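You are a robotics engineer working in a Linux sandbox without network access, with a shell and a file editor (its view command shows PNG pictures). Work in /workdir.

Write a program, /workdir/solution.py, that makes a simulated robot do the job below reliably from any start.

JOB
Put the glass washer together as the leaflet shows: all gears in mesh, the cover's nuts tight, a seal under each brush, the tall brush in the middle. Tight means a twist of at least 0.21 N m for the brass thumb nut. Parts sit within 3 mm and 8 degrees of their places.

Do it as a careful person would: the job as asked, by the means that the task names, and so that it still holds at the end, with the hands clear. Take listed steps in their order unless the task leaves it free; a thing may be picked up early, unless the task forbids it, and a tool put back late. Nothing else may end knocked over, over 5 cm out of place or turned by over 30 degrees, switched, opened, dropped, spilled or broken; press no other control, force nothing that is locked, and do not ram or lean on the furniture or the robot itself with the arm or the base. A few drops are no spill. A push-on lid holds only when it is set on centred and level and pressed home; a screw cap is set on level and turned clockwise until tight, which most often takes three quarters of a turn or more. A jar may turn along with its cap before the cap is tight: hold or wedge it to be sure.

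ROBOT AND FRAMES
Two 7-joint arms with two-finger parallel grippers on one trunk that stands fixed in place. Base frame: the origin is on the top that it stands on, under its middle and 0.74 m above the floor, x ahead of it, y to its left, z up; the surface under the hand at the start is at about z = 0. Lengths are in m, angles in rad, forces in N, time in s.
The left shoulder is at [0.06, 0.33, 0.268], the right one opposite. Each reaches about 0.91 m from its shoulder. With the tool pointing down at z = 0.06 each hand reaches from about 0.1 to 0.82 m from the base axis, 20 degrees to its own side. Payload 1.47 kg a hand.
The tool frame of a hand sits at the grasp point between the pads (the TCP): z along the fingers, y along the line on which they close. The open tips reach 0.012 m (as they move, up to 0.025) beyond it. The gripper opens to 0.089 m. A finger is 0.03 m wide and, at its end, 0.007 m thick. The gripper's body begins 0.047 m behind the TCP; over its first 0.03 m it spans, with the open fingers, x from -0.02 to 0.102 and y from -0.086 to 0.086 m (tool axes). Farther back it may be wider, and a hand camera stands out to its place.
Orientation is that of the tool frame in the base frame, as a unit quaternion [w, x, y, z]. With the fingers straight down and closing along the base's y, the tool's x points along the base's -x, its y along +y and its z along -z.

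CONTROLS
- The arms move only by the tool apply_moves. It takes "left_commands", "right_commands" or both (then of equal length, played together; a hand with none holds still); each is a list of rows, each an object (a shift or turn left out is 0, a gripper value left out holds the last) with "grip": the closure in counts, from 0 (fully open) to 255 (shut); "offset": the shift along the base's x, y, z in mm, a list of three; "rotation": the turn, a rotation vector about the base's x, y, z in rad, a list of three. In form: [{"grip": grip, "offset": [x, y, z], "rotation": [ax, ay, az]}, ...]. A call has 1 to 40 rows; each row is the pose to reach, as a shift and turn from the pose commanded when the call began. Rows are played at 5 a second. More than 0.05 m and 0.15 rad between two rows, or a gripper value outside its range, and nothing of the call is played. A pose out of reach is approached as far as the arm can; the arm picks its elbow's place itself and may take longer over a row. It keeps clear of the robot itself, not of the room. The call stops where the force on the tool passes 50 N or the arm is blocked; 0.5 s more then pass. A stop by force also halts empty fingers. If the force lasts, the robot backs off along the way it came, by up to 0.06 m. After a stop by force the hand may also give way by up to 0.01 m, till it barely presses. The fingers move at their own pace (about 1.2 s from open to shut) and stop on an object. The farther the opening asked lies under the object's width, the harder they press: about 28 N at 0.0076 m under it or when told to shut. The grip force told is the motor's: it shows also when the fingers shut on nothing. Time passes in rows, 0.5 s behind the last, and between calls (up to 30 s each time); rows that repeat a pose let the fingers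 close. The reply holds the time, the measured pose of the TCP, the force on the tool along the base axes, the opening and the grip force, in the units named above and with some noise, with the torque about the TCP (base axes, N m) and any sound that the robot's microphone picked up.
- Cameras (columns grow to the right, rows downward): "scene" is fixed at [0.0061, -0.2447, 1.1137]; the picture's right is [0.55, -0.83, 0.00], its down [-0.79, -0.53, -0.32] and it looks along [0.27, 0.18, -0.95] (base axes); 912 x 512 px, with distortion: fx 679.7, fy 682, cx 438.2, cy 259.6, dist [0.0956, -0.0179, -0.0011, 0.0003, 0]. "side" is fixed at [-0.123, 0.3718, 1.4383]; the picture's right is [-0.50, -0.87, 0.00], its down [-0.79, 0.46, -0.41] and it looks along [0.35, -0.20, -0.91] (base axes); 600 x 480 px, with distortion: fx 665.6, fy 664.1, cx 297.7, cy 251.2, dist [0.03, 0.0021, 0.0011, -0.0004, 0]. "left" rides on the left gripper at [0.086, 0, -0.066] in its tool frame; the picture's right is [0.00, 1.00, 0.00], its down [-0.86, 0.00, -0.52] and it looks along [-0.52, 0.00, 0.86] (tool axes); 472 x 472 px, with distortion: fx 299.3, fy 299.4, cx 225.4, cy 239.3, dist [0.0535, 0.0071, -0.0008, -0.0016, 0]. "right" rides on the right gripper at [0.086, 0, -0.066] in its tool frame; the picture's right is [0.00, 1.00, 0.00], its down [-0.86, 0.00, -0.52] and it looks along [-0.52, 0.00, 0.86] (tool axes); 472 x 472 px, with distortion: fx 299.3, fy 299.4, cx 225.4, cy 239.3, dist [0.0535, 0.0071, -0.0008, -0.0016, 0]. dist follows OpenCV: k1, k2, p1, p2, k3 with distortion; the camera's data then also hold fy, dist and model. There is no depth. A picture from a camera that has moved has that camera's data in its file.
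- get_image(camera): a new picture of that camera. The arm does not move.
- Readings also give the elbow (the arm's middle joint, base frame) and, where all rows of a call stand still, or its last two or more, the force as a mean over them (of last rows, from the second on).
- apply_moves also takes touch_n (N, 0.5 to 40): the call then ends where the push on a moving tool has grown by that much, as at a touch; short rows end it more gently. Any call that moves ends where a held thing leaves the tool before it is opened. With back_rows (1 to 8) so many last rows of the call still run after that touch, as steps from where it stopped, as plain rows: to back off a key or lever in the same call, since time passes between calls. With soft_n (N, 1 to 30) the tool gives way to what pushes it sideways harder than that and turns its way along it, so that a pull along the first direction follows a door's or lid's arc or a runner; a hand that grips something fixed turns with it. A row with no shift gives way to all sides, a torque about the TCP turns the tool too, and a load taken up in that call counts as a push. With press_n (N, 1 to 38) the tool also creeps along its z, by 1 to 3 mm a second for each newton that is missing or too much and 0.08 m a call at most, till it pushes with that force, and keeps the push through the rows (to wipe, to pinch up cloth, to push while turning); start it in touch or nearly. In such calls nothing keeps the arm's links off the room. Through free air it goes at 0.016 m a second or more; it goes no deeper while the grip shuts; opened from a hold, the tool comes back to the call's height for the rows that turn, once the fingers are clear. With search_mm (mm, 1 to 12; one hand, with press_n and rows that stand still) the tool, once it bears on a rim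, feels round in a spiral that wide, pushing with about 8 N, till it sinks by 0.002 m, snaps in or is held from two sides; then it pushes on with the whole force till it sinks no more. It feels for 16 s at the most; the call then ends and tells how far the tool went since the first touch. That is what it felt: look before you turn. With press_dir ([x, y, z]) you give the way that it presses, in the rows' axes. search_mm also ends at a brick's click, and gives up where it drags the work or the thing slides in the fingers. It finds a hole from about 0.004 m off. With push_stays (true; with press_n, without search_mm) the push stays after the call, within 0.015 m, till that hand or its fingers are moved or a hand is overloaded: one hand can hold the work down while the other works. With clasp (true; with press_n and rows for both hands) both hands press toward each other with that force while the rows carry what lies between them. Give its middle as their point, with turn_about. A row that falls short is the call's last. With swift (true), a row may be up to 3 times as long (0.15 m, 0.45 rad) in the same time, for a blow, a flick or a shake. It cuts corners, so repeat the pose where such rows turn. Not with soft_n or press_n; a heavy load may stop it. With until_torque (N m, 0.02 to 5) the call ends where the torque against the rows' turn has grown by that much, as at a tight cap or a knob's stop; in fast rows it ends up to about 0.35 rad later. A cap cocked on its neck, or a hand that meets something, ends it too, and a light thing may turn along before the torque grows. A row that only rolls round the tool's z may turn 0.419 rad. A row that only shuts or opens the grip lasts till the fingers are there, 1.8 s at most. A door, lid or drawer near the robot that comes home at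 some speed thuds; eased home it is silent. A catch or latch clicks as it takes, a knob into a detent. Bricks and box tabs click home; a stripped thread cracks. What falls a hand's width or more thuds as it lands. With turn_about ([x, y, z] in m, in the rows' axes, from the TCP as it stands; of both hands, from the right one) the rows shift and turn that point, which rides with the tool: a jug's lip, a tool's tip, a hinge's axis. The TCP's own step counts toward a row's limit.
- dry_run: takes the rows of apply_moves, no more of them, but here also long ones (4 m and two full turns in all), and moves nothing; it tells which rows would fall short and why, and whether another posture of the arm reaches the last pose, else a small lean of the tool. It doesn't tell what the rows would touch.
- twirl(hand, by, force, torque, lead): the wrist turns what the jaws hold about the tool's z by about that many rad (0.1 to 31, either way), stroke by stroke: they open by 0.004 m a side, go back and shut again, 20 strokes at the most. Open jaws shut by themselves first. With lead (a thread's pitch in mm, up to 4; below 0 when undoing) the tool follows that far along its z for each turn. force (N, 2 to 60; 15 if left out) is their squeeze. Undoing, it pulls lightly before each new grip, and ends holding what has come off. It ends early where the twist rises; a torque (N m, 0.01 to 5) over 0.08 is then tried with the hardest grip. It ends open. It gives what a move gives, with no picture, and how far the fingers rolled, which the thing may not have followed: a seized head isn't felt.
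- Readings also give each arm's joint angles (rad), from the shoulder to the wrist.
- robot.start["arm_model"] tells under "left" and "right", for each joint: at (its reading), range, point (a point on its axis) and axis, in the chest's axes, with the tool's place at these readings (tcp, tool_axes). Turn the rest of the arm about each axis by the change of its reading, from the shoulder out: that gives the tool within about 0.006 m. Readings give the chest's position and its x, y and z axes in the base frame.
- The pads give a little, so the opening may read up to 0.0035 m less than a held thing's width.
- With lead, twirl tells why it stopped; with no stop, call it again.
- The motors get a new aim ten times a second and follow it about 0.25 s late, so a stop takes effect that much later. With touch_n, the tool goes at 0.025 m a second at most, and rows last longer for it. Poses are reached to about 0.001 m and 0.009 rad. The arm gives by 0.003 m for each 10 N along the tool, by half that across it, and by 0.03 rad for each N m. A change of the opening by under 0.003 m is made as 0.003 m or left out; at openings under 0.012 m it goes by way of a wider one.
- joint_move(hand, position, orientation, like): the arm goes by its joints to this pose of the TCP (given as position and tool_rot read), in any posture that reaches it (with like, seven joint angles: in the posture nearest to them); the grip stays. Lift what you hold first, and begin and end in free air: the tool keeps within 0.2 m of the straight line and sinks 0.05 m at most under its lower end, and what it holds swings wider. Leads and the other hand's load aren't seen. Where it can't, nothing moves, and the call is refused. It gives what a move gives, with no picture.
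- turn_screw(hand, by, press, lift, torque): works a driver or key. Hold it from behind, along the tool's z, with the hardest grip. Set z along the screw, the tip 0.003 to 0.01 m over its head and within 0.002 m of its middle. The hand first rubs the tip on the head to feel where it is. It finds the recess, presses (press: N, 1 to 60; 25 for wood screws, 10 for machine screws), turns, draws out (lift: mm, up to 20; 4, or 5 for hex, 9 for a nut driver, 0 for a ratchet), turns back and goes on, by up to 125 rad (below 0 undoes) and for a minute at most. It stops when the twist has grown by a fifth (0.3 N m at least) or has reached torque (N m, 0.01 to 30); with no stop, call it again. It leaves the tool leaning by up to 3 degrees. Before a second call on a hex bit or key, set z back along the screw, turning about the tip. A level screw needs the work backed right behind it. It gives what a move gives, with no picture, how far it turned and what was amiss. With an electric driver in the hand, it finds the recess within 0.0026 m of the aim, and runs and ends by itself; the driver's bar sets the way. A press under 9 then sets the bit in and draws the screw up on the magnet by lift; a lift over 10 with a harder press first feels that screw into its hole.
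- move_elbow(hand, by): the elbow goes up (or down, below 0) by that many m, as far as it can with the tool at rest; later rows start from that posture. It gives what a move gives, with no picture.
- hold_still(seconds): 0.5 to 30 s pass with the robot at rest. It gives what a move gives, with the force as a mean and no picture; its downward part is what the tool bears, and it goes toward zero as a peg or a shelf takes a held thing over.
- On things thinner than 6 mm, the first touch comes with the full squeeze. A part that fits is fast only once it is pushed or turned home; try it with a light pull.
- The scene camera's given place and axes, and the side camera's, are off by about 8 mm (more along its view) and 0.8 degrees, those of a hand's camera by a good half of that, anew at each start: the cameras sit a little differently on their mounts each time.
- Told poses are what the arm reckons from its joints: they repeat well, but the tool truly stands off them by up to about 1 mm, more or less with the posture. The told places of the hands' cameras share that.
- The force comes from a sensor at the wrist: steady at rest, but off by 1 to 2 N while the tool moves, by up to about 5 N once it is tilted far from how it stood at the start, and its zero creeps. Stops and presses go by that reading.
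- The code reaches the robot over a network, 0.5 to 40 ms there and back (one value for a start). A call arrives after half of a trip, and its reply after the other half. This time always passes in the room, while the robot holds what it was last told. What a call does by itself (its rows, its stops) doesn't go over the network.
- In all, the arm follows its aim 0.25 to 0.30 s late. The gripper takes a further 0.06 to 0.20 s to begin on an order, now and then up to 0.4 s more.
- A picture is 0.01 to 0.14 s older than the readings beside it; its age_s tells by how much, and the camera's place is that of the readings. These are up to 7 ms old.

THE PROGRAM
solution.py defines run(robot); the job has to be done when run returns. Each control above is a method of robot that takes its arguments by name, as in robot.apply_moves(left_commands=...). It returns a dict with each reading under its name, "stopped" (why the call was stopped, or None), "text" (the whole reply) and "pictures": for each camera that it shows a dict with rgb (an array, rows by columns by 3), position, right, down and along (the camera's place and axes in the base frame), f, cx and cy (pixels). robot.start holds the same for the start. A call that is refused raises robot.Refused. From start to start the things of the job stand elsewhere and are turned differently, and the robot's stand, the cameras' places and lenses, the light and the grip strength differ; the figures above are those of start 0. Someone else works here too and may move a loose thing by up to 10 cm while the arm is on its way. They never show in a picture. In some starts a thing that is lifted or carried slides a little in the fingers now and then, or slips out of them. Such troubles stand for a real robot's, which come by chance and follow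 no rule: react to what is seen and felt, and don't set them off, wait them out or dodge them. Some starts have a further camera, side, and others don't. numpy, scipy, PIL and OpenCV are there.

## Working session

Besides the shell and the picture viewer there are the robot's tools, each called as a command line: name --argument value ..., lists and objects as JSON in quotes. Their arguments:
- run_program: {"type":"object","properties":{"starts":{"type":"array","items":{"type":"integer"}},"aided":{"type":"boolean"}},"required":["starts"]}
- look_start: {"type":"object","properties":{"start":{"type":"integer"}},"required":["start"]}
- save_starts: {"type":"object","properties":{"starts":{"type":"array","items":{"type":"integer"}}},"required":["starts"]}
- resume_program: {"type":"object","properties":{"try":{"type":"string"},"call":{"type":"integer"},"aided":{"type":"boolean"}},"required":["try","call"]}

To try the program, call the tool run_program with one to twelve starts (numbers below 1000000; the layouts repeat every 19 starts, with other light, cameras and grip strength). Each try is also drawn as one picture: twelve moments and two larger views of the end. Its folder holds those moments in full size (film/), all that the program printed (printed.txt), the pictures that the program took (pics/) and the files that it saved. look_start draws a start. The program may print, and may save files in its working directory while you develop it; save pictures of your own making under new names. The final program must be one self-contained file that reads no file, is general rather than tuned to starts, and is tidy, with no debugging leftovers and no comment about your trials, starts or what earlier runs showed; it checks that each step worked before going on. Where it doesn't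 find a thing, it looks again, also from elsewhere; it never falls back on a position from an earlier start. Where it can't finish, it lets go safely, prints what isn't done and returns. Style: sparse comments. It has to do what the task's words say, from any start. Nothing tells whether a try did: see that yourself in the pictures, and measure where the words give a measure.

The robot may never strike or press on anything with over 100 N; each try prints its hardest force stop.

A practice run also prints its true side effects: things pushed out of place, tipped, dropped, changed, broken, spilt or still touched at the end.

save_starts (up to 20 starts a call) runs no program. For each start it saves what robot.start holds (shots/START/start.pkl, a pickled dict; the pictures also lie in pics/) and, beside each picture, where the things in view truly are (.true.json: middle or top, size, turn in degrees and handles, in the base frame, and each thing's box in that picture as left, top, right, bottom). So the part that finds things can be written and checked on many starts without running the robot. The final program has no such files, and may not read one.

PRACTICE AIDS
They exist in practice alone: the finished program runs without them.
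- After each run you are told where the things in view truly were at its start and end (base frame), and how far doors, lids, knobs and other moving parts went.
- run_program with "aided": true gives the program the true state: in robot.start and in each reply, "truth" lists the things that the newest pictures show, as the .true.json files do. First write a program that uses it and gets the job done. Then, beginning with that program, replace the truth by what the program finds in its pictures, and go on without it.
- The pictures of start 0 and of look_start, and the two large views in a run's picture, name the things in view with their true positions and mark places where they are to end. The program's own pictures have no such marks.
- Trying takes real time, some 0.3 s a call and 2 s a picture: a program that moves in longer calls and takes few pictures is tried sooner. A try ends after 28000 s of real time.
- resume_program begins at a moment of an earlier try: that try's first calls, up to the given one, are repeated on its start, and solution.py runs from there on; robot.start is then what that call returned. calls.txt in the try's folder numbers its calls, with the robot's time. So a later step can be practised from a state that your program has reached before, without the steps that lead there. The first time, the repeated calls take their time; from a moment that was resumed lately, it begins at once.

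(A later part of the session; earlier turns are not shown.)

```bash
cd /workdir && cat src/e_arm.py && cat dev/exp1.py
```

```text
# ---------------------------------------------------------------- the arms

WIDE = 88.9


class Arm:
    def __init__(self, robot, name, bench):
        self.robot, self.name, self.bench = robot, name, bench
        self.side = 1 if name == 'left' else -1
        model = {key: np.array(value) for key, value in robot.start['arm_model'][name].items()}
        chest = frame(1000 * np.array(robot.start['chest position']), np.array(robot.start['chest axes']).T)
        self.axes = model['axis'] @ chest[:3, :3].T
        self.pivots = carry(chest, 1000 * model['point'])
        self.home = chest @ frame(1000 * model['tcp'], model['tool_axes'].T)
        self.home_joints, self.limits = model['at'], model['range'].T
        self.shoulder = self.pivots[0]
        self.mount = MOUNT
        self.load = None  # posed in the tool frame
        self.read(robot.start)
        self.aim = self.pose

    def read(self, reply):
        def value(key):
            return np.array(reply[f'{self.name}_{key}'])

        self.pose = frame(1000 * value('position'), Rotation.from_quat(np.roll(value('tool_rot'), -1)).as_matrix())
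        self.gap, self.joints = 1000 * float(value('finger_gap')), value('joint angles')
        self.force, self.twist, self.squeeze = value('contact_force'), value('ft_torque')[2], value('grip_force')

    def chain(self, joints):
        """Tool poses, joint axes and pivots for rows of joint angles."""
        link, axes, pivots = np.tile(np.eye(4), (len(joints), 1, 1)), [], []
        for axis, pivot, angles in zip(self.axes, self.pivots, (joints - self.home_joints).T):
            axes.append(link[:, :3, :3] @ axis)
            pivots.append(link[:, :3, :3] @ pivot + link[:, :3, 3])
            link[:, :3, :3] = link[:, :3, :3] @ Rotation.from_rotvec(np.outer(angles, axis)).as_matrix()
            link[:, :3, 3] = pivots[-1] - link[:, :3, :3] @ pivot
        return link @ self.home, np.stack(axes, 1), np.stack(pivots, 1)

    def solve(self, joints, goals, rounds, free=1):
        """Follows the goals with the least change of the joints; also gives what is left and the last Jacobian."""
        for _ in range(rounds):
            tools, axes, pivots = self.chain(joints)
            turns = Rotation.from_matrix(goals[:, :3, :3] @ tools[:, :3, :3].transpose(0, 2, 1)).as_rotvec()
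            error = np.c_[(goals - tools)[:, :3, 3] / 300, turns]
            slopes = np.dstack([np.cross(axes, tools[:, None, :3, 3] - pivots) / 300, axes]).transpose(0, 2, 1) * free
            back = slopes.transpose(0, 2, 1)
            step = (back @ np.linalg.solve(slopes @ back + 1e-4 * np.eye(6), error[..., None]))[..., 0]
            joints = joints + step / np.maximum(abs(step).max(1, keepdims=True) / .3, 1)
        return joints, 300 * length(error), slopes

    def strain(self, joints):
        """A cost for each posture, for leaving the room, stretching or nearing a joint's end."""
        tools, axes, pivots = self.chain(joints)
        elbow, wrist = pivots[:, 3], pivots[:, 5]
        forearm = axes[:, 4] * np.sign(((elbow - wrist) * axes[:, 4]).sum(1, keepdims=True))
        balls = [(elbow - 55 * axes[:, 3], 58), (elbow + 15 * axes[:, 3], 58),
                 *[(wrist + d * forearm, r) for d, r in ((0, 55), (60, 64), (120, 74), (180, 76), (240, 70))],
                 *[(tools[:, :3] @ (x, 0, z, 1), r) for x, z, r in ((0, -235, 45), (0, -60, 90), (90, -66, 25))]]
        extents, cost = (self.bench.extent(1), self.bench.extent(-1)), 0
        for centre, radius in balls:
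            x, y, z = centre.T
            ahead, above = x - NICHE_FRONT, z - NICHE_HEIGHT
            shelf = np.maximum(np.minimum(ahead, above), 0) - np.hypot(np.minimum(ahead, 0), np.minimum(above, 0))
            other_arm = 105 - np.hypot(x - self.shoulder[0], y + self.shoulder[1])
            cost = np.maximum(cost, radius + np.max([shelf, other_arm, y - extents[0], -y - extents[1]], 0))
        beyond = np.maximum(self.limits[0] - joints, joints - self.limits[1]).max(1)
        return cost + 200 * np.maximum(beyond + .15, 0) + 20 * np.maximum(1 - joints[:, 3], 0)

    def postures(self, goals, rises=()):
        """For each tool pose, the best way to hold the elbow for it and for rises from it, and its cost."""
        way = np.sign(self.axes[0, 2])
        outward = azimuth((goals[:, :3, 3] - 250 * goals[:, :3, 2] - self.shoulder).T)
        joints = np.tile([0, -.2, 0, 2.2, 0, 1.2, 0], (len(goals), 1))
        joints[:, 0] = way * np.radians(outward)
        joints[:, 6] = -way * np.radians(wrap(azimuth(goals[:, :3, 1].T) + 90 - outward))
        joints, _, _ = self.solve(joints, goals, 12, np.arange(7) != 2)
        count, goals, joints = len(goals), np.tile(goals, (2, 1, 1)), np.tile(joints, (2, 1))
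        swing, options = np.outer(np.repeat([1, -1], count), np.eye(7)[2]), []
        for step in range(13):
            joints, miss, slopes = self.solve(joints, goals, 3)
            reached = [(joints, miss)] + [self.solve(joints, raised(goals, rise), 4)[:2] for rise in rises]
            cost = np.max([self.strain(angles) + np.maximum(short - 1, 0) for angles, short in reached], 0)
            options += [np.c_[cost + .4 * step, joints].reshape(2, count, 8)]
            idle = np.linalg.svd(slopes)[2][:, -1]
            swing = idle * np.where((idle * swing).sum(1, keepdims=True) < 0, -1, 1)
            joints = joints + .22 * swing
        options = np.vstack(options)
        best = options[options[..., 0].argmin(0), np.arange(count)]
        return best[:, 1:], best[:, 0] + best[:, 7] ** 2 / 3

    def discs(self):
        discs = hand_discs(self.gap)
        if self.load:
            ends = carry(self.load.pose, [(0, 0, 0), (0, 0, self.load.kind.height)])
            discs = np.vstack([discs, np.c_[ends, [self.load.kind.radius] * 2]])
        return discs

    def route(self, goal, dip):
        """Postures to swing through: from above where the tool is to above the goal."""
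        def hazard(stops):
            joints = np.vstack([np.linspace(a, b, 22) for a, b in zip(stops, stops[1:])])
            tools = self.chain(joints)[0]
            costs = self.strain(joints) + 2 * self.bench.crowding(tools, self.discs(), 14)
            return costs.max() - min(costs[0], present) + costs.mean() / 2 + tools[:, 2, 3].mean() / 60 + len(stops)

        present = self.strain(self.joints[None])[0]
        ends = np.vstack([self.joints, self.postures(goal[None], (-dip, np.clip(240 - goal[2, 3], 0, 80)))[0]])
        heights = range(70, 390, 20)
        lifts = np.array([at_height(end, max(z, end[2, 3])) for z in heights for end in (self.pose, goal)])
        routes = list(self.solve(np.tile(ends, (len(heights), 1)), lifts, 7)[0].reshape(-1, 2, 7))
        best = min(routes, key=hazard)
        if hazard(best) > 10:
            middles = self.chain(np.mean(routes, 1))[0]
            detours = [(stops, at_height(frame((x, 0, 0)) @ middle, max(z, 200, goal[2, 3])))
                       for stops, middle, z in zip(routes, middles, heights) for x in (-120, -60, 0, 90)]
            vias = self.postures(np.array([pose for _, pose in detours]))[0]
            best = min([best] + [np.insert(stops, 1, via, 0) for (stops, _), via in zip(detours, vias)], key=hazard)
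        return best, hazard(best)

    def command(self, control, **arguments):
        """Runs a control; tells why it stopped early, if it did."""
        try:
            reply = getattr(self.robot, control)(**arguments)
        except self.robot.Refused as refusal:
            raise Refusal(f'the {self.name} arm refused a move: {refusal}') from None
        self.read(reply)
        stopped = reply['stopped'] or ''
        if stopped:
            self.aim = self.pose
        if 'blocked' in stopped or 'its limit' in stopped:
            raise Trouble(stopped)
        if self.load and self.gap < self.load.kind.width - 7:
            raise Trouble(f'the {self.load.kind.name} slipped out of the hand')
        return stopped

    def follow(self, poses, gap=None, **options):
        """Plays poses as rows; tells whether they ended at a touch."""
        rows = [{'offset': (pose - self.aim)[:3, 3].tolist(), 'rotation': turn_between(self.aim, pose).tolist()}
                for pose in poses]
        if gap is not None:
            rows[0]['grip'] = float(np.clip(255 * (1 - gap / WIDE), 0, 255))
        stopped = self.command('apply_moves', **{f'{self.name}_commands': rows}, **options)
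        if 'left the tool' in stopped:  # also told when a light hold merely eases
            nearest = np.argmin([length((pose - self.pose)[:3, 3]) + 50 * length(turn_between(self.pose, pose))
                                 for pose in poses])
            return self.follow(poses[nearest:], gap, **options)
        if not stopped:
            self.aim = poses[-1]
        return bool(stopped)

    def line(self, goal, step=35, **options):
        shift, swing = (goal - self.aim)[:3, 3], turn_between(self.aim, goal)
        count = min(int(max(length(shift) / step, length(swing) / .14)) + 1, 40)
        return self.follow([nudged(self.aim, np.r_[shift, 1000 * swing] * k / count) for k in range(1, count + 1)],
                           **options)

    def rise(self, by, **options):
        self.line(raised(self.aim, by), **options)

    def lower(self, z, force, step=3):
        """Goes straight down to a height or a touch; gives the height reached."""
        start = self.aim
        if self.line(at_height(start, z), step, touch_n=force):
            self.aim = at_height(start, self.pose[2, 3])
        return self.pose[2, 3]

    def feel_for_hole(self):
        self.follow([self.aim] * 2, press_n=8, press_dir=[0, 0, -1], search_mm=4)
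        self.aim = self.pose

    def grip(self, gap):
        self.follow([self.aim], gap)

    def swing(self, joints, goal, splits=2):
        try:
            stopped = self.command('joint_move', hand=self.name, position=(goal[:3, 3] / 1000).tolist(),
                                   orientation=np.roll(Rotation.from_matrix(goal[:3, :3]).as_quat(), 1).tolist(),
                                   like=joints.tolist())
        except Refusal as refusal:
            stopped = str(refusal)
        if stopped and not splits:
            raise Trouble(stopped)
        if stopped:
            halfway = (self.joints + joints) / 2
            self.swing(halfway, self.chain(halfway[None])[0][0], splits - 1)
            self.swing(joints, goal, splits - 1)
        self.aim = goal if length((goal - self.pose)[:3, 3]) < 3 else self.pose

    def climb(self, z):
        """Goes straight up, turning the camera away from the other arm if that is in the way."""
        for turned in (0, -40 * np.sign(heading_of(self.aim))):
            self.line(spun(at_height(self.aim, z), turned))
            if self.pose[2, 3] > z - 6:
                return
            self.aim = self.pose
        raise Trouble(f'the {self.name} hand cannot rise')

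    def travel(self, goal, gap=None, dip=0):
        """Goes to a pose, in a posture from which the tool can sink by the dip."""
        stops, hazard = self.route(goal, dip)
        if hazard > 60:
            raise Trouble(f'the {self.name} arm has no clear way')
        tools = self.chain(stops)[0]
        tools[-1] = at_height(goal, max(tools[-1, 2, 3] - 1, goal[2, 3]))
        if tools[0, 2, 3] > self.pose[2, 3] + 3:
            self.climb(tools[0, 2, 3])
        for joints, tool in zip(stops[1:], tools[1:]):
            self.swing(joints, tool)
        if length((goal - self.aim)[:3, 3]) > .5 or (gap is not None and abs(gap - self.gap) > 3):
            self.line(goal, gap=gap)

    def settle(self, goal, point):
        """Goes to a pose nearby, and trims the aim till a point that rides with the tool is where it should be."""
        self.line(goal, 15)
        for _ in range(2):
            error = (carry(goal, point) - carry(self.pose, point)) * (1, 1, 0)
            if length(error) < .75:
                break
            self.line(frame(error) @ self.aim)

    def look(self):
        self.command('hold_still', seconds=.5)
        picture = self.robot.get_image(camera=self.name)['pictures'][self.name]
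        return View(picture, self.pose[:3, 3], self.gap, self.mount)

_leaflet = leaflet
def leaflet(base):
    L = _leaflet(base); return L[1:7] + L[8:]
def _screw(self, arm, lowest):
    def roll(by, step, sink=0, **options):
        shares = np.linspace(0, 1, int(abs(by) / step) + 2)[1:]
        return arm.follow([raised(spun(arm.aim, by * s), -sink * s) for s in shares], **options)
    middle = heading_of(arm.aim)
    first, last = self.stroke(arm, lowest)
    for _ in range(14):
        roll(first - wrap(heading_of(arm.aim) - middle), 23)
        arm.grip(0)
        if roll(last - first, 20, min(THREAD * (first - last) / 360, arm.aim[2, 3] - lowest), until_torque=.15): break
        arm.grip(NUT.width + 8)
    for step, tq in ((2, .24), (2, .28), (2, .33), (8, .28), (8, .33), (8, .4), (20, .4)):
        arm.grip(NUT.width + 8); roll(first - wrap(heading_of(arm.aim) - middle), 23); z = arm.twist; arm.grip(0); m = arm.twist
        r = roll(-40 - step, step, until_torque=tq)
        _log(f'  NUTEXP step {step} tq {tq} stop {r} zero {z} start {m} end {arm.twist} g {arm.squeeze}')
    arm.grip(NUT.width + 8); roll(- wrap(heading_of(arm.aim) - middle), 23)
    for tq in (.25, .32):
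        r = arm.robot.twirl(hand=arm.name, by=1.0, force=20, torque=tq, lead=1.3); arm.read(r); arm.aim = arm.pose
        _log('  TWIRL', tq, r['stopped'], r['text'][-400:].replace('\n', ' | '))
    return True
Job.screw_down = _screw
_K = [None]
def _push(self, seat):
    arm = self.busy
    _K[0] = (int(arm.mount[0, 3] * 1000) if _K[0] is None else _K[0] + 1) % 5
    home = raised(self.bench.base.pose @ seat.part.pose, 35); hz = home[2, 3]
    for k in [_K[0]] + [(_K[0] + d) % 5 for d in range(1, 5)]:
        p = home[:3, 3] + (2 * toward(azimuth(arm.shoulder - home[:3, 3])) if k == 4 else 0)
        arm.settle(at_height(tool_pose(p, heading_of(arm.aim)), 171), (0, 0, 20)); zs = []
        if k == 1:
            arm.grip(6); zs.append(arm.lower(150, 20, 3)); arm.rise(5)
        arm.grip({2: 16, 3: 16.5}.get(k, 15.2))
        if k == 2:
            zs.append(arm.lower(hz - 5, 4, 4))
            for f in (15, 25):
                arm.follow([arm.aim] * 14, press_n=f, press_dir=[0, 0, -1]); arm.aim = arm.pose; zs.append(arm.pose[2, 3])
                if zs[-1] < hz + 1.5: break
        else:
            if k == 3:
                for z in range(163, 140, -3):
                    arm.line(at_height(arm.aim, z), 1.5); zs.append(-arm.force[2])
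                    if arm.force[2] > 30: break
            for _ in range(3):
                zs.append(arm.lower(hz - 14, 25 if k == 3 else 33, 4))
                if zs[-1] < hz + 1.5: break
        ok = zs[-1] < hz + 1.5
        _log(f'  SEALEXP k {k} first {k == _K[0]} ok {ok} home {hz:.1f} rel {wrap(heading_of(arm.aim) - azimuth(home[:3, 3] - arm.shoulder)):.0f} gap {arm.gap:.1f}', np.array(zs).round(1))
        if not ok: arm.look()
        arm.line(at_height(arm.aim, 175), 20)
        if ok: break
Job.push_home = _push
```

```bash
cd /workdir && cat src/a_shapes.py src/d_bench.py
```

```text
"""Puts the glass washer together. Lengths are in mm, headings and leans in degrees."""
from dataclasses import dataclass
from itertools import product

import cv2
import numpy as np
from scipy.spatial.transform import Rotation

inverse = np.linalg.inv
UP = np.array([0.0, 0.0, 1.0])


class Trouble(Exception):
    """A step did not work."""


class Refusal(Trouble):
    """The robot would not begin a move."""


# ---------------------------------------------------------------- geometry

def length(vectors):
    return np.linalg.norm(vectors, axis=-1)


def wrap(angle, period=360):
    return (angle + period / 2) % period - period / 2


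def azimuth(vector):
    return np.degrees(np.arctan2(vector[1], vector[0]))


def toward(heading):
    a = np.radians(heading)
    return np.stack([np.cos(a), np.sin(a), 0 * a], -1)


def turn(vector):
    return cv2.Rodrigues(np.array(vector, float))[0]


def turn_between(start, end):
    return Rotation.from_matrix(end[:3, :3] @ start[:3, :3].T).as_rotvec()


def frame(position=(0, 0, 0), rotation=np.eye(3)):
    pose = np.eye(4)
    pose[:3, :3], pose[:3, 3] = rotation, position
    return pose


def upright(x, y, z=0, yaw=0):
    return frame((x, y, z), turn(np.radians(yaw) * UP))


def nudge(change):
    """A small shift in mm and turn in mrad."""
    return frame(change[:3], turn(np.array(change[3:6]) / 1000))


def nudged(pose, change):
    return frame(pose[:3, 3] + change[:3], nudge(change)[:3, :3] @ pose[:3, :3])


def raised(pose, by):
    return frame(by * UP) @ pose


def at_height(pose, z):
    return raised(pose, z - pose[2, 3])


def spun(pose, by):
    return frame(pose[:3, 3], turn(np.radians(by) * UP) @ pose[:3, :3])


def carry(pose, points):
    return np.asarray(points) @ pose[:3, :3].T + pose[:3, 3]


def apart(a, b):
    return length(a[:2, 3] - b[:2, 3])


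def tool_pose(position, heading, lean=0):
    """The camera sits toward the heading; a positive lean swings the fingers that way."""
    down = turn(np.radians(heading) * UP) @ np.diag([1.0, -1.0, -1.0])
    return frame(position, down @ turn([0, np.radians(lean), 0]))


def heading_of(tool):
    return wrap(azimuth(tool[:, 1]) + 90)


# ---------------------------------------------------------------- the parts

@dataclass(eq=False)
class Piece:
    """A convex bit of a part, and how its outline stands out in a picture."""
    points: np.ndarray
    contrast: str = None
    level: float = None     # higher pieces hide lower ones
    foot: float = -np.inf   # the outline counts from this height up

    def __post_init__(self):
        if self.level is None:
            self.level = self.points[:, 2].max()


@dataclass(eq=False)
class Kind:
    name: str
    count: int
    pieces: list
    blocks: list       # the room that it takes up
    width: float = 0   # between the pads
    hold: float = 0    # height of the fingertips over its underside
    period: float = 0  # turn that maps it onto itself, 0 if it is round

    def __post_init__(self):
        self.height = max(top for *_, top in self.blocks)
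        self.radius = length(self.blocks[0][2:4]) + self.blocks[0][4]
        self.opening = max(self.width + 9, 34)


@dataclass(eq=False)
class Part:
    kind: Kind
    pose: np.ndarray

    @property
    def position(self):
        return self.pose[:3, 3]


def rings(*profile, at=(0, 0), n=24):
    around = toward(np.arange(n) * 360 / n)
    return np.vstack([radius * around + (*at, z) for radius, z in profile])


def box(xs, ys, zs):
    return np.array(list(product(xs, ys, zs)), float)


def teeth(count, *flank):
    tooth = [(r, side * w, z) for r, w in flank for side in (-1, 1) for z in (2.2, 9.8)]
    tooth = np.vstack([tooth, box((flank[0][0], flank[-1][0] - .7), (-.4, .4), (0, 12))])
    return [Piece(carry(upright(0, 0, 0, k * 360 / count), tooth), 'any') for k in range(count)]


def block(radius, top, at=(0, 0), half=(0, 0)):
    """An upright box with rounded corners."""
    return (*at, *half, radius, top)


def rim(w, h, radius, top):
    return [block(radius, top, at, half) for s in (-1, 1) for at, half in (((s * w, 0), (0, h)), ((0, s * h), (w, 0)))]


def brush(name, count, height):
    pieces = [Piece(rings((23, 5), (23, height - 24)), 'fuzzy'),
              Piece(rings((11, height - 20), (11, height - 2), (9, height)), 'any', foot=height - 16)]
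    return Kind(name, count, pieces, [block(25, height - 20), block(11, height)], 22, height - 18)


PITCH = 40.85
PINS = [(PITCH, PITCH), (0, 0), (-PITCH, PITCH), (-PITCH, -PITCH), (PITCH, -PITCH)]
DRIVE_PIN = (89.0, PITCH)
STUDS = [(-102.85, 0), (102.85, 0)]
TRAY_TOP, FLOOR, RIM, PIN_TOP, DRIVE_PIN_TOP, STUD_TOP, SHAFT_TOP = 5, 50, 68, 80.5, 66.5, 88, 135
PLATE, BOSS, THREAD = 4.7, 20.7, 1.3

BASE = Kind('base', 1,
            [Piece(box((-124.6, 124.6), (-86.7, 86.7), [RIM]), 'dark'),
             Piece(box((-124.6, 124.6), (-86.7, 86.7), (0, RIM))),
             Piece(rings((2.9, DRIVE_PIN_TOP - 1.3), (1.9, DRIVE_PIN_TOP), at=DRIVE_PIN), 'glint', RIM + 1)]
            + [Piece(rings((4, PIN_TOP - 2), (2.5, PIN_TOP), at=p), 'glint') for p in PINS]
            + [Piece(rings((3, 72), (3, STUD_TOP - 1), (2, STUD_TOP), at=p), 'any', foot=74) for p in STUDS],
            [block(0, FLOOR - 10, half=(124, 86)), *rim(122, 84, 2.6, RIM)]
            + [block(4, PIN_TOP, p) for p in PINS] + [block(5, STUD_TOP, p) for p in STUDS], period=360)
PINION = Kind('pinion', 1,
              [Piece(rings((13.3, 0), (13.3, 12)), 'any'), Piece(rings((3.9, 16)), 'any'),
               *teeth(8, (12, 3.5), (19.3, 2.9), (23.3, 1))],
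              [block(23, 12), block(8, 16)], 43.5, 2.5, 45)
GEAR = Kind('gear', 5,
            [Piece(rings((23.4, 0), (23.4, 12)), 'any'), Piece(rings((7, 12), (7, 82), (4.2, 85)), 'any', foot=50),
             *teeth(12, (22, 3.9), (29.7, 2.7), (33, 1.2))],
            [block(33, 12), block(7, 85)], 14, 50, 30)
COVER = Kind('cover', 1,
             [Piece(box((-125, 125), (-87, 87), (0, PLATE)), 'any'), Piece(rings((19, BOSS)), 'any'),
              Piece(rings((7.9, BOSS + .1)), 'dark')]
             + [Piece(rings((7.9, PLATE + .1), at=p), 'dark') for p in PINS if any(p)]
             + [Piece(rings((3.9, PLATE + .1), at=p), 'dark') for p in STUDS],
             [block(0, 0, half=(125, 87)), block(19, BOSS)], 38, 6.5, 180)
NUT = Kind('nut', 2,
           [Piece(rings((13.8, 4), (13.8, 15.2)), 'any'), Piece(rings((13.8, 15.3)), 'any'),
            Piece(rings((4.15, 15.4)), 'dark')], [block(14, 15.3)], 28, 4)
SEAL = Kind('seal', 5,
            [Piece(rings((12.2, 0), (12.2, 9.9)), 'any'), Piece(rings((12.25, 10)), 'any'),
             Piece(rings((8.5, 10.1)), 'any')], [block(12.25, 10)], 24.5, 2)
SHORT_BRUSH = brush('short brush', 4, 110)
TALL_BRUSH = brush('tall brush', 1, 150)
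LOOSE_KINDS = TALL_BRUSH, SHORT_BRUSH, GEAR, COVER, PINION, NUT, SEAL
STUD = Kind('stud', 2, [Piece(rings((3, 72), (3, STUD_TOP - 1), (2, STUD_TOP)), 'any', foot=75),
                        Piece(rings((2, STUD_TOP)), 'any', STUD_TOP + .1)], [block(3, STUD_TOP)])
SHAFT = Kind('shaft', 5, [Piece(rings((7, 95), (7, SHAFT_TOP - 3), (4.2, SHAFT_TOP)), 'any', foot=105),
                          Piece(rings((4.2, SHAFT_TOP)), 'any', SHAFT_TOP + .1)], [block(7, SHAFT_TOP)])


def fingertip(gap):
    """How far the fingers reach beyond the TCP at this opening."""
    return np.sqrt(55 ** 2 - (gap / 2 - 9) ** 2) - 29.9


def finger_pieces(gap):
    tip, half = fingertip(gap), gap / 2

    def plate(width, ys, end):
        return np.vstack([box((-width, width), ys, (tip - 50, end - 2)), box((2 - width, width - 2), ys, [end])])

    knuckle = np.vstack([box((-10, 17), (half + 2, half + 17), [tip - 40]),
                         box((-10, 17), (half + 1, half + 50), [tip - 68]),
                         box([20], (4 + half / 3, 60), [-50])])
    one = [Piece(plate(15.07, (half + .12, half + 2), tip - .98), 'dark', 1000),
           Piece(plate(15.54, (half + 2, half + 7.07), tip - .13), 'dark', 1000),
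           Piece(box((-10, 11), (half + 4, half + 13.5), (tip - 50, tip - 10.5)), None, 1001),
           Piece(knuckle, None, 1001)]
    return one + [Piece(piece.points * (1, -1, 1), piece.contrast, piece.level) for piece in one]


def hand_discs(gap):
    """The hand's underside, as x, y, z and radius in the tool frame."""
    tip, half = fingertip(gap), gap / 2
    one = [(x, half + 3.5, tip, 3.5) for x in (-12, -6, 0, 6, 12)]
    one += [(x, half + y, tip - z, 6) for x in (-7, 7)
            for y, z in ((7, 11), (7, 25), (10, 40), (19, 48), (30, 56), (41, 64))]
    one += [(x, y, -47, 12) for x in (-12, 12) for y in (13, 40)] + [(0, 20, z, 38) for z in (-90, -140)]
    one += [(x, 0, z, 14) for x, z in ((45, -70), (64, -60), (80, -47), (92, -47), (92, -85))]
    one += [(x, 13, z, 14) for x in (-40, -58) for z in (-100, -150)] + [(0, 15, -200, 48)]
    return np.vstack([one, np.multiply(one, (1, -1, 1, 1))])


# ---------------------------------------------------------------- the bench

NICHE_WIDTH, NICHE_FRONT, NICHE_HEIGHT = 490, 303, 607  # room that the arms may count on, before they see more
TRUNK = [block(30, 80, half=(55, 0)), block(25, 600), block(56, 330, (60, 330)), block(56, 330, (60, -330))]


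class Bench:
    """What is known to stand where."""

    def __init__(self):
        self.base = None
        self.loose = []
        self.fitted = []  # posed in the frame of the base
        self.trays = []
        self.furniture = []
        self.vacated = []

    def mark_leaflet(self, cover):
        """The leaflet leans back from just behind the cover's tray, with the wall behind it."""
        steps = [block(0, top, (215 + top / 2.2, 0), (120, 270)) for top in range(60, 361, 60)]
        self.furniture = [(upright(*cover.position[:2]), steps + [block(0, 600, (500, 0), (190, 1500))])]

    def assembly(self):
        return [Part(part.kind, self.base.pose @ part.pose) for part in self.fitted]

    def parts(self):
        return ([self.base] if self.base else []) + self.assembly() + self.loose

    def missing(self, kind):
        return kind.count - sum(part.kind is kind for part in self.fitted + self.loose)

    def support(self, pose):
        on_tray = any((abs(carry(inverse(at), pose[:3, 3]))[:2] < half).all() for at, half in self.trays)
        return TRAY_TOP if on_tray else 0

    def extent(self, side):
        """How far to the left (1) or right (-1) there is room."""
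        edges = [side * carry(at, box((-w, w), (-h, h), [0]))[:, 1] for at, (w, h) in self.trays]
        return max([NICHE_WIDTH] + [edge.max() + 170 for edge in edges])

    def crowding(self, tools, discs, margin, without=None):
        """A cost for each tool pose, for coming near known things or low over unknown ground."""
        groups = [(at, [block(0, -99, half=half), *rim(half[0] - 4, half[1] - 4, 4, 14)]) for at, half in self.trays]
        groups += [(p.pose, p.kind.blocks if p is not without else [block(p.kind.radius, -99)]) for p in self.parts()]
        groups += [(upright(0, 0), TRUNK)]
        points = tools[:, None, :3, 3] + discs[:, :3] @ tools[:, :3, :3].transpose(0, 2, 1)
        cost, outside = np.zeros(len(tools)), np.inf
        for index, (pose, blocks) in enumerate(groups + self.furniture):
            local = carry(inverse(pose), points)
            for x, y, w, h, radius, top in blocks:
                beside = length(np.maximum(abs(local[..., :2] - (x, y)) - (w, h), 0)) - radius
                outside = np.minimum(outside, beside) if index < len(groups) else outside
                clearance = np.maximum(beside - discs[:, 3], local[..., 2] - top).min(1)
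                cost += np.maximum(1 - clearance / margin, 0) ** 2 * 10
        unknown = np.interp(outside + np.minimum(discs[:, 3], 26), (15, 35, 70, 300), (-99, 120, 135, 170))
        return cost + np.maximum(unknown - points[..., 2], 0).max(1) / 8
```

```bash
cd /workdir && cat src/b_vision.py src/c_find.py src/z_debug.py; cat dev/lg.sh; ls; ls tries | tail -30
```

```text
# ---------------------------------------------------------------- measuring in pictures

MOUNT = frame((86.4, 0, -66), turn([0, -0.5436, 0]) @ turn(np.pi / 2 * UP))


@dataclass
class Trace:
    """Points along an outline, with their pixels and outward normals."""
    contrast: str
    points: np.ndarray
    pixels: np.ndarray
    normals: np.ndarray


class View:
    """A picture of a hand camera."""

    def __init__(self, picture, position, gap, mount):
        axes = np.stack([picture['right'], picture['down'], picture['along']], 1)
        self.tool = frame(position, Rotation.from_matrix(axes).as_matrix() @ MOUNT[:3, :3].T)
        self.gap, self.mount = gap, mount
        self.focal = np.array([picture['f'], picture.get('fy', picture['f'])])
        self.centre = np.array([picture['cx'], picture['cy']])
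        self.distortion = np.array(picture.get('dist', [0] * 5), float)
        self.rgb = picture['rgb'].astype(np.float32)
        grey = self.rgb.mean(2)
        self.channels = {'any': self.rgb, 'dark': -grey, 'glint': 80 * np.log(grey + 10),
                         'fuzzy': cv2.GaussianBlur(-160 * np.log(grey + 20), (0, 0), 2)}

    @property
    def camera(self):
        return self.tool @ self.mount

    def pixels(self, points):
        """Projects points that are given in the camera's frame."""
        x, y = np.clip(points[:, :2] / np.maximum(points[:, 2:], 1), -4, 4).T
        k1, k2, p1, p2, k3 = self.distortion
        r = np.minimum(x * x + y * y, 2)
        gain = 1 + r * (k1 + r * (k2 + r * k3)) + 2 * (p1 * y + p2 * x)
        return np.c_[x * gain + p2 * r, y * gain + p1 * r] * self.focal + self.centre

    def project(self, points):
        return self.pixels(carry(inverse(self.camera), points))

    def layers(self, parts, hand=True):
        """For each pixel, the level of the highest known piece that covers it."""
        image = np.full(self.rgb.shape[:2], -100, np.float32)
        for pieces, pose in [(p.kind.pieces, p.pose) for p in parts] + hand * [(finger_pieces(self.gap), self.tool)]:
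            self.outlines(pieces, inverse(self.camera) @ pose, pose[2, 3], image)
        return image

    def outlines(self, pieces, relative, z, layers, step=1.5):
        """Paints pieces into the layers; gives points along their outlines, as pixels too, and their normals."""
        found = []
        for piece in pieces:
            points = piece.points
            seen = carry(relative, points)
            if seen[:, 2].max() < 30:
                continue
            if seen[:, 2].min() < 20:
                points = clipped(points, seen[:, 2] - 20)
                seen = carry(relative, points)
            flat = seen[:, :2] / seen[:, 2:] * self.focal
            hull = cv2.convexHull(flat.astype(np.float32), returnPoints=False)[:, 0]
            hull = np.r_[hull, hull[0]]
            way = np.r_[0, np.cumsum(length(np.diff(flat[hull], axis=0)))]
            stops = np.linspace(0, way[-1], int(np.clip(way[-1] / step, 6, 1500)), endpoint=False)
            weighted = np.c_[points[hull], np.ones(len(hull))] / seen[hull, 2:]
            weighted = np.stack([np.interp(stops, way, column) for column in weighted.T], 1)
            points = weighted[:, :3] / weighted[:, 3:]
            pixels = self.pixels(carry(relative, points))
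            along = np.roll(pixels, -1, 0) - np.roll(pixels, 1, 0)
            paint(layers, pixels, z + piece.level)
            found.append((piece, points, pixels, along[:, ::-1] * (1, -1) / (length(along)[:, None] + 1e-9)))
        return found

    def traces(self, pieces, relative, z, layers):
        """The outlines that nothing hides, one trace for each sort of contrast."""
        layers, rows = layers.copy(), {}
        for piece, points, pixels, normals in self.outlines(pieces, relative, z, layers):
            level = z + piece.level
            free = ((points[:, 2] > piece.foot) & (sample(layers, pixels + 2 * normals, np.inf) < level - .05)
                    & (sample(layers, pixels - 1.5 * normals, np.inf) < level + .05))
            if piece.contrast and free.any():
                rows.setdefault(piece.contrast, []).append(np.c_[points, pixels, normals][free])
        return [Trace(contrast, *np.hsplit(np.vstack(group), [3, 5])) for contrast, group in rows.items()]

    def steps(self, trace, shifts, width):
        """The step in the picture across each point of a trace, for rows of shifts."""
        inner, outer = (cv2.remap(self.channels[trace.contrast],
                                  (trace.pixels + side * width * trace.normals + shifts).astype(np.float32), None,
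                                  cv2.INTER_LINEAR if width > 1 else cv2.INTER_CUBIC, borderMode=cv2.BORDER_REPLICATE)
                        for side in (-1, 1))
        return length(inner - outer) / 1.7 if trace.contrast == 'any' else inner - outer

    def edges(self, trace, reach):
        """Offsets along the normals to the best edges nearby, and their weights."""
        weight = .2 if trace.contrast == 'fuzzy' else 1
        reach += 5 * (1 - weight)
        offsets = np.arange(-reach, reach + .01, .25)
        steps = self.steps(trace, offsets[:, None, None] * trace.normals, .75)
        peaks = (steps[1:-1] >= steps[:-2]) & (steps[1:-1] >= steps[2:])
        best = np.argmax(peaks * steps[1:-1] * np.exp(-.35 * (offsets[1:-1, None] / reach) ** 2), 0)
        columns = np.arange(len(best))
        before, top, after = (steps[best + k, columns] for k in range(3))
        fine = np.clip(.5 * (before - after) / np.minimum(before - 2 * top + after, -1e-6), -1, 1)
        return offsets[best + 1] + .25 * fine, weight * (peaks[best, columns] & (top > 4))

    def share(self, traces):
        """How much of the sharp outlines lies on edges."""
        edges = [self.edges(trace, 3) for trace in traces if trace.contrast != 'fuzzy']
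        return np.concatenate([np.zeros(8)] + [weights * (abs(offsets) < 1.2) for offsets, weights in edges]).mean()


def clipped(points, depth):
    """What remains of a convex set of points where depth is positive."""
    front, back = depth > 0, depth <= 0
    share = depth[front, None] / (depth[front, None] - depth[back])
    cuts = points[front, None] + share[..., None] * (points[back] - points[front, None])
    return np.vstack([points[front], cuts.reshape(-1, 3)])


def sample(image, pixels, outside=0):
    column, row = np.round(pixels).astype(int).T
    inside = (column > 1) & (row > 1) & (column < image.shape[1] - 2) & (row < image.shape[0] - 2)
    return np.where(inside, image[row * inside, column * inside], outside)


def paint(layers, outline, level):
    low = np.clip(outline.min(0), 0, layers.shape[::-1]).astype(int)
    high = np.clip(outline.max(0) + 2, 0, layers.shape[::-1]).astype(int)
    window = layers[low[1]:high[1], low[0]:high[0]]
    if window.size:
        mask = cv2.fillPoly(np.zeros(window.shape, np.uint8), [np.round(outline - low).astype(np.int32)], 1)
        window[(mask > 0) & (window < level)] = level


class Fit:
    """Finds the parameters that lay outlines on edges.

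    A sight is (view, pieces, z, layers); relatives(parameters) gives each one's pose in its camera's frame.
    """

    def __init__(self, sights, relatives, count):
        self.sights, self.relatives, self.x = sights, relatives, np.zeros(count)

    def traces(self):
        return [view.traces(pieces, relative, z, layers)
                for (view, pieces, z, layers), relative in zip(self.sights, self.relatives(self.x))]

    def flows(self):
        """Each trace with its view, and how its pixels move with each parameter."""
        nearby = [self.relatives(self.x + change / 100) for change in np.eye(len(self.x))]
        return [(view, trace, 100 * np.stack([view.pixels(carry(p, trace.points)) - trace.pixels for p in poses]))
                for (view, *_), traces, poses in zip(self.sights, self.traces(), zip(*nearby)) for trace in traces]

    def search(self, ranges, blur=1.7):
        """Tries many values within the ranges, ever closer round the best ones."""
        flows = [(view, Trace(t.contrast, t.points[::k], t.pixels[::k], t.normals[::k]), flow[:, ::k], k ** .5)
                 for view, t, flow in self.flows() for k in [len(t.points) // 150 + 1]]
        dice, best = np.random.default_rng(0), np.zeros((30, len(self.x)))
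        for size, width, count in ((1, blur, 80), (.15, blur ** .5, 25), (.05, 1.1, 15)):
            trials = np.vstack([best, *(best + size * np.multiply(ranges, dice.uniform(-1, 1, (count, *best.shape))))])
            scores = sum(weight * np.tanh(view.steps(trace, np.tensordot(trials, flow, 1), width) / 15).sum(1)
                         for view, trace, flow, weight in flows)
            best = trials[np.argsort(-scores * np.ones(len(trials)), kind='stable')[:30]]
        self.x = self.x + best[0]
        return self

    def refine(self, spread, reaches=(4, 3, 2, 1.5)):
        """Robust least squares; the last unknown is how far blur swells all outlines."""
        prior = np.diag(np.r_[spread, .1] ** -2.0)
        for reach in reaches:
            rows = [np.zeros((0, len(prior) + 1))]
            for view, trace, flow in self.flows():
                offsets, weights = view.edges(trace, reach)
                rows.append(np.c_[(flow * trace.normals).sum(2).T, np.ones(len(offsets)), offsets] * weights[:, None])
            slopes, offsets = np.vstack(rows)[:, :-1], np.vstack(rows)[:, -1]
            step = np.zeros(len(prior))
            for _ in range(8):
                weighted = slopes.T / (1 + ((slopes @ step - offsets) * 3 / reach) ** 2)
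                step = np.linalg.solve(weighted @ slopes + prior, weighted @ offsets - prior @ np.r_[self.x, 0])
            self.x = self.x + step[:-1]
        return self

    def shares(self):
        return [view.share(traces) for (view, *_), traces in zip(self.sights, self.traces())]


def slid(pose, change):
    """Moved about on its support."""
    return nudged(pose, np.r_[change[:2], 0, 0, 0, change[2]])


def measure(view, part, others, slack):
    """Refines where a part stands; gives its pose and how well it matches."""
    kind = part.kind
    reach = apart(part.pose, view.camera) + kind.radius
    before = [other for other in others if other is not part and apart(other.pose, view.camera) - other.kind.radius < reach]
    sight = view, kind.pieces, part.position[2], view.layers(before)
    ranges = slack, slack, 1000 * min(slack / kind.radius, np.radians(kind.period / 2)) + .01
    fit = Fit([sight], lambda x: [inverse(view.camera) @ slid(part.pose, x)], 3).search(ranges).refine(ranges)
    return slid(part.pose, fit.x), fit.shares()[0]


def measure_held(view, load, ranges, spread):
    """Refines how a part lies between the pads: across and along the fingers, tipped and spun."""
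    pads = frame((0, 0, fingertip(view.gap) - 8))

    def shifted(x):
        return pads @ nudge([x[0], x[4], x[1], 0, x[2], 0]) @ inverse(pads) @ load.pose @ nudge([0, 0, 0, 0, 0, x[3]])

    camera = inverse(view.mount) @ np.diag([1, view.gap / SEAL.width if load.kind is SEAL else 1, 1, 1])
    fit = Fit([(view, load.kind.pieces, 0, view.layers([]))], lambda x: [camera @ shifted(x)], 5)
    spin = 1500 / load.kind.radius if load.kind.period else .01
    fit.search((*ranges, spin, 0)).refine((*spread, spin, .1))
    return shifted(fit.x), fit.shares()[0]


def calibrate(views, base=None, others=()):
    """Finds how the camera sits on the hand: from the fingers, and from the base seen from several sides."""
    mount = views[0].mount
    sights = [(view, finger_pieces(view.gap), 0, view.layers([], hand=False)) for view in views]
    if base is None:
        fit = Fit(sights, lambda x: [inverse(mount @ nudge(x))] * len(views), 6)
        fit.search((12, 12, 24, 0, 0, 0), 4).search((2, 2, 4, 0, 0, 25)).refine([10] * 3 + [3] * 3)
        return mount @ nudge(fit.x), None

    def relatives(x):
        camera, place = inverse(mount @ nudge(x)), slid(base.pose, x[6:9])
        return [camera] * len(views) + [camera @ inverse(view.tool @ nudge(error)) @ place
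                                        for view, error in zip(views, x[9:].reshape(-1, 6))]

    sights += [(view, BASE.pieces, 0, view.layers(others)) for view in views]
    spread = [10] * 8 + [50] + ([.2] * 3 + [.7] * 3) * len(views)
    x = Fit(sights, relatives, len(spread)).refine(spread, (6, 5, 4, 3, 2, 1.5, 1.5)).x
    return mount @ nudge(x), slid(base.pose, x[6:9])


# ---------------------------------------------------------------- finding parts

CELL = 2
GRID = np.stack(np.meshgrid(np.arange(-100, 700, CELL), np.arange(-800, 800, CELL), [0.0]), -1)[:, :, 0]
HUES = {SEAL: (-20, 10), PINION: (10, 29), NUT: (29, 62), TALL_BRUSH: (-155, -115), 'tray': (125, 175)}


def colour_mask(view, kind):
    rgb = cv2.GaussianBlur(view.rgb, (0, 0), .8)
    grey = rgb.mean(2)
    plain = (grey > 70) & (grey < 235) & (np.ptp(rgb, axis=2) < .35 * grey) & (rgb[..., 1] < 1.07 * grey)
    white = np.median(np.vstack([rgb[plain], (150, 140, 130)]), 0)
    hue, saturation, value = cv2.split(cv2.cvtColor((rgb / white).astype(np.float32), cv2.COLOR_RGB2HSV))
    if kind is SHORT_BRUSH:
        return value < .42
    low, high = HUES[kind]
    vivid = {TALL_BRUSH: .6, 'tray': .22}.get(kind, .36)
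    return (wrap(hue) > low) & (wrap(hue) < high) & (saturation > vivid) & (value > .2)


def top_view(views, images, layers, z, step=1):
    """The images blended on a level plane, leaving out what known things hide; NaN where unseen."""
    points = (GRID[::step, ::step] + z * UP).reshape(-1, 3)
    total = weights = 0
    for view, image, levels in zip(views, images, layers):
        pixels = view.project(points).astype(np.float32).reshape(len(GRID) // step, -1, 2)
        distance = length(points - view.camera[:3, 3]).reshape(pixels.shape[:2])
        free = (cv2.dilate(levels, np.ones((5, 5))) < z).astype(np.uint8)
        weight = cv2.remap(free, pixels, None, cv2.INTER_NEAREST) * (distance < 620) / distance ** 3
        total = total + weight * cv2.remap(image.astype(np.float32), pixels, None, cv2.INTER_LINEAR)
        weights = weights + weight
    return total / np.where(weights > 0, weights, np.nan)


def ring_mean(image, inner, outer, waves=0):
    """For each cell, the mean over a ring round it, or the strength and phase of a wave along that ring."""
    side = np.arange(-(outer // CELL), outer // CELL + 1) * CELL
    offsets = side + 1j * side[:, None]
    ring = (abs(offsets) >= inner) & (abs(offsets) <= outer)
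    kernel = ring * np.exp(1j * waves * np.angle(offsets)) / ring.sum()
    image = np.nan_to_num(image)
    return cv2.filter2D(image, -1, kernel.real) + (1j * cv2.filter2D(image, -1, kernel.imag) if waves else 0)


def peaks(score, least, spacing, most=10):
    score = np.nan_to_num(score)
    for _ in range(most):
        cell = np.unravel_index(score.argmax(), score.shape)
        if score[cell] < least:
            return
        yield cell
        cv2.circle(score, (int(cell[1]), int(cell[0])), spacing // CELL, 0, -1)


def spot_coloured(kind, views, layers, z):
    seen = top_view(views, [colour_mask(view, kind) for view in views], layers, z + 8)
    radius = int(kind.radius) + 2
    score = ring_mean(seen, 0, radius) - 2 * ring_mean(seen, radius + 5, radius + 10)
    return [upright(*GRID[cell]) for cell in peaks(score, .27, 24)]


def spot_gears(kind, views, layers, z):
    grey = top_view(views, [view.channels['glint'] for view in views], layers, z + 9)
    seen = np.isfinite(grey) * 1.0
    detail = np.tanh((grey - ring_mean(grey, 0, 8) / (ring_mean(seen, 0, 8) + 1e-6)) / 5)
    wave = ring_mean(detail, 24, 31, 12)
    return [upright(*GRID[cell], np.angle(wave[cell], deg=True) / 12 + flip)
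            for cell in peaks(abs(wave), .17, 50) for flip in (0, 15)]


def spot_brushes(kind, views, layers, z):
    masks = [colour_mask(view, kind) for view in views]
    slices = [top_view(views, masks, layers, z + h) for h in np.linspace(15, kind.height - 30, 4)]
    cap = top_view(views, [view.channels['glint'] for view in views], layers, z + kind.height)
    body = np.mean([ring_mean(cut, 13, 21) - .5 * ring_mean(cut, 32, 42) for cut in slices], 0)
    score = body + np.clip(ring_mean(cap, 0, 8) - ring_mean(cap, 13, 19), -50, 50) / 250
    return [upright(*GRID[cell]) for cell in peaks(score * (body > .35), .55, 44)]


def spot_plates(kind, views, layers, z):
    """Looks for the rectangle that base and cover share."""
    corners = kind.pieces[0].points
    grey = top_view(views, [view.rgb[..., 0] ** .5 for view in views], layers, z + corners[:, 2].max(), 2)
    down, across = np.gradient(cv2.GaussianBlur(grey, (5, 5), 1))
    slope = np.nan_to_num(across + 1j * down)
    grain = np.fft.fft2(slope ** 2 / (abs(slope) ** 2 + .03))
    (w, h, _), run = corners.max(0), np.linspace(-1, 1, 50)
    outline = np.r_[w + 1j * h * run, -w + 1j * h * run, w * run + 1j * h, w * run - 1j * h] / (2 * CELL)
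    found = []
    for yaw in np.arange(0, 180, 2.5):
        spin, template = np.exp(1j * np.radians(yaw)), np.zeros(grey.shape, complex)
        cells = np.round(outline * spin)
        np.add.at(template, (cells.imag.astype(int), cells.real.astype(int)), np.repeat([1, -1], 100) * spin ** 2 / 200)
        score = np.fft.ifft2(grain * np.fft.fft2(template).conj()).real
        found += [(score[cell], upright(*GRID[::2, ::2][cell], yaw)) for cell in peaks(score, .3, 10, 4)]
    poses = []
    for _, pose in sorted(found, key=lambda item: -item[0]):
        if all(apart(pose, other) > 12 for other in poses):
            poses.append(pose)
    return poses[:5]


SPOTTERS = {BASE: spot_plates, COVER: spot_plates, GEAR: spot_gears, TALL_BRUSH: spot_brushes, SHORT_BRUSH: spot_brushes}


def find_trays(views):
    green = top_view(views, [colour_mask(view, 'tray') for view in views], [view.layers([]) for view in views], 10)
    mask = cv2.morphologyEx((green > .4).astype(np.uint8), cv2.MORPH_CLOSE, np.ones((25, 25)))
    outlines = cv2.findContours(mask, cv2.RETR_EXTERNAL, cv2.CHAIN_APPROX_SIMPLE)[0]
    return [(upright(*GRID[0, 0, :2] + CELL * np.array(centre), 0, yaw), np.array(size) * CELL / 2)
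            for centre, size, yaw in map(cv2.minAreaRect, outlines) if min(size) * CELL > 150]


def sighting(part, views, layers, others, slack):
    """Measures a part in the views that show it best; gives its pose, how well it matches and how much shows."""
    points = carry(part.pose, np.vstack([piece.points for piece in part.kind.pieces[:2]]))
    shown = [(sample(levels, view.project(points), np.inf) < points[:, 2]).mean() for view, levels in zip(views, layers)]
    worth = [seen ** 3 / length(view.camera[:3, 3] - part.position) for view, seen in zip(views, shown)]
    pose, share = max((measure(views[k], part, others, slack) for k in np.argsort(worth)[-2:]
                       if worth[k] >= .6 * max(worth)), key=lambda result: result[1])
    return pose, share, max(shown)


def find(kind, views, others, support, count):
    """The best standing parts of a kind in the views, besides the others; support gives the height under a place."""
    layers = [view.layers(others) for view in views]
    scored = []
    for pose in SPOTTERS.get(kind, spot_coloured)(kind, views, layers, 0 if kind is BASE else 4):
        part = Part(kind, at_height(pose, 0 if kind is BASE else support(pose)))
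        part.pose, share, _ = sighting(part, views, layers, others, 10)
        scored.append((share, part))
    found = []
    for share, part in sorted(scored, key=lambda item: -item[0]):
        alone = all(apart(part.pose, other.pose) > .8 * (min(kind.radius, 35) + min(other.kind.radius, 35))
                    for other in found + others)
        if alone and share > {BASE: .72, COVER: .75, GEAR: .55, SEAL: .6, NUT: .6}.get(kind, .52):
            found.append(part)
    return found[:count]


# ======== development only
import pickle, sys, time, traceback
np.set_printoptions(precision=2, suppress=True, linewidth=250)
_L = open('log.txt', 'w'); _V = []; _T0 = time.time(); _S = {'n': 0, 't': 0}
def _log(*a): print(*a, file=_L, flush=True)
def _where(): return '/'.join(f.name for f in traceback.extract_stack()[:-2] if f.name in Job.__dict__ and f.name not in ('run', 'persist') or f.name in ('travel', 'settle', 'lower', 'grip', 'roll', 'rise', 'feel_for_hole'))
def _lean(T): return np.degrees(np.arcsin(T[2, 0]))
def _hook(owner, name, after):
    f = owner[name] if isinstance(owner, dict) else getattr(owner, name)
    def g(*a, **k):
        x = f(*a, **k); after(x, *a, **k); return x
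    owner.__setitem__(name, g) if isinstance(owner, dict) else setattr(owner, name, g)
def _read(x, arm, r):
    if not hasattr(arm, 'aim'): return
    _S['n'] += 1; _S['t'] = r['time']
    ex = {k: v for k, v in r.items() if k not in arm.robot.start and 'allow' not in k and 'mean' not in k and 'stopped' not in k}
    _log(f"{_S['n']} {r['time']:.1f} ({time.time() - _T0:.0f}) {arm.name[0]} {_where()}", arm.pose[:3, 3].round(1), f'h{heading_of(arm.pose):.1f}/{_lean(arm.pose):.1f} gap {arm.gap:.1f} g', r[arm.name + '_grip_force'], 'F', arm.force, f'M {arm.twist:.3f}', 'q', arm.joints, f'st {arm.strain(arm.joints[None])[0]:.0f}', (r['stopped'] or '')[:130], ex or '')
_hook(Arm, 'read', _read)
def _pk(p): return p and (p.kind.name, p.pose.copy())
def _look(v, arm):
    _S['n'] += 1; b = arm.bench; v.n = _S['n']
    _V.append(dict(n=v.n, hand=arm.name, tag=_where(), position=v.tool[:3, 3].copy(), gap=v.gap, mount=v.mount, parts=[_pk(p) for p in b.parts()], load=_pk(arm.load), fitted=[_pk(p) for p in b.fitted], trays=b.trays))
_hook(Arm, 'look', _look)
def _measure(x, view, part, others, slack):
    if 'sighting' not in [f.name for f in traceback.extract_stack()]:
        _log(f'  MEASURE {view.n} {part.kind.name} slack {slack}', x[0][:3, 3], 'moved', (x[0] - part.pose)[:2, 3], f'{wrap(azimuth(x[0][:, 0]) - azimuth(part.pose[:, 0])):.2f} share {x[1]:.2f}')
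_hook(globals(), 'measure', _measure)
_hook(globals(), 'measure_held', lambda x, v, l, *a: _log(f'  HELD {v.n} {l.kind.name}', (x[0] - l.pose)[:3, 3], (1000 * turn_between(l.pose, x[0])).round(), f'share {x[1]:.2f}'))
_hook(globals(), 'calibrate', lambda x, v, b=None: _log('  MOUNT', (inverse(MOUNT) @ x[0])[:3, 3], 1000 * turn_between(np.eye(4), inverse(MOUNT) @ x[0])))
_hook(Job, 'take_stock', lambda x, j, v: _log('  STOCK', x, ' '.join('%s(%d,%d,%d)' % (p.kind.name[:2], *p.position) for p in j.bench.loose)))
_hook(Arm, 'route', lambda x, a, g, d: _log(f'  ROUTE hazard {x[1]:.1f} stops {len(x[0])}', x[0][-1]))
_hook(Job, 'plan_grasp', lambda x, j, a, p, s: _log('  PLAN', a.name, p.kind.name, p.position, np.array(x)))
_run = run
_print = print
def print(*a, **k):
    _print(*a, **k)
    if 'file' not in k: _print('PRINT', *a, file=_L, flush=True)
def run(robot):
    try: _run(robot)
    finally:
        pickle.dump(_V, open('views.pkl', 'wb')); print(f"sim {_S['t']:.0f} s, real {time.time() - _T0:.0f} s, cpu {time.process_time():.0f} s")
#!/bin/bash
# lg.sh start from to : compact log
d=$(ls -d /workdir/runs/*_start$1 | tail -1); [ -d "$1" ] && d=$1
awk -v a=${2:-0} -v b=${3:-99999} '/^[0-9]/{n=$1} n>=a&&n<=b' $d/log.txt | grep -v ROUTE | sed -E 's/ q \[[^]]*\]//; s/ \([0-9]+\)//; s/put_on\///; s/ st 0 //; s/ +/ /g; s/\[ /[/g; s/stopped in row ([0-9]+) \((left|right) hand\)/STOP\1/' | cut -c1-${W:-170}
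dev
pics
runs
shots
solution.py
src
src_v1
start0ls: cannot access 'tries': No such file or directory
```

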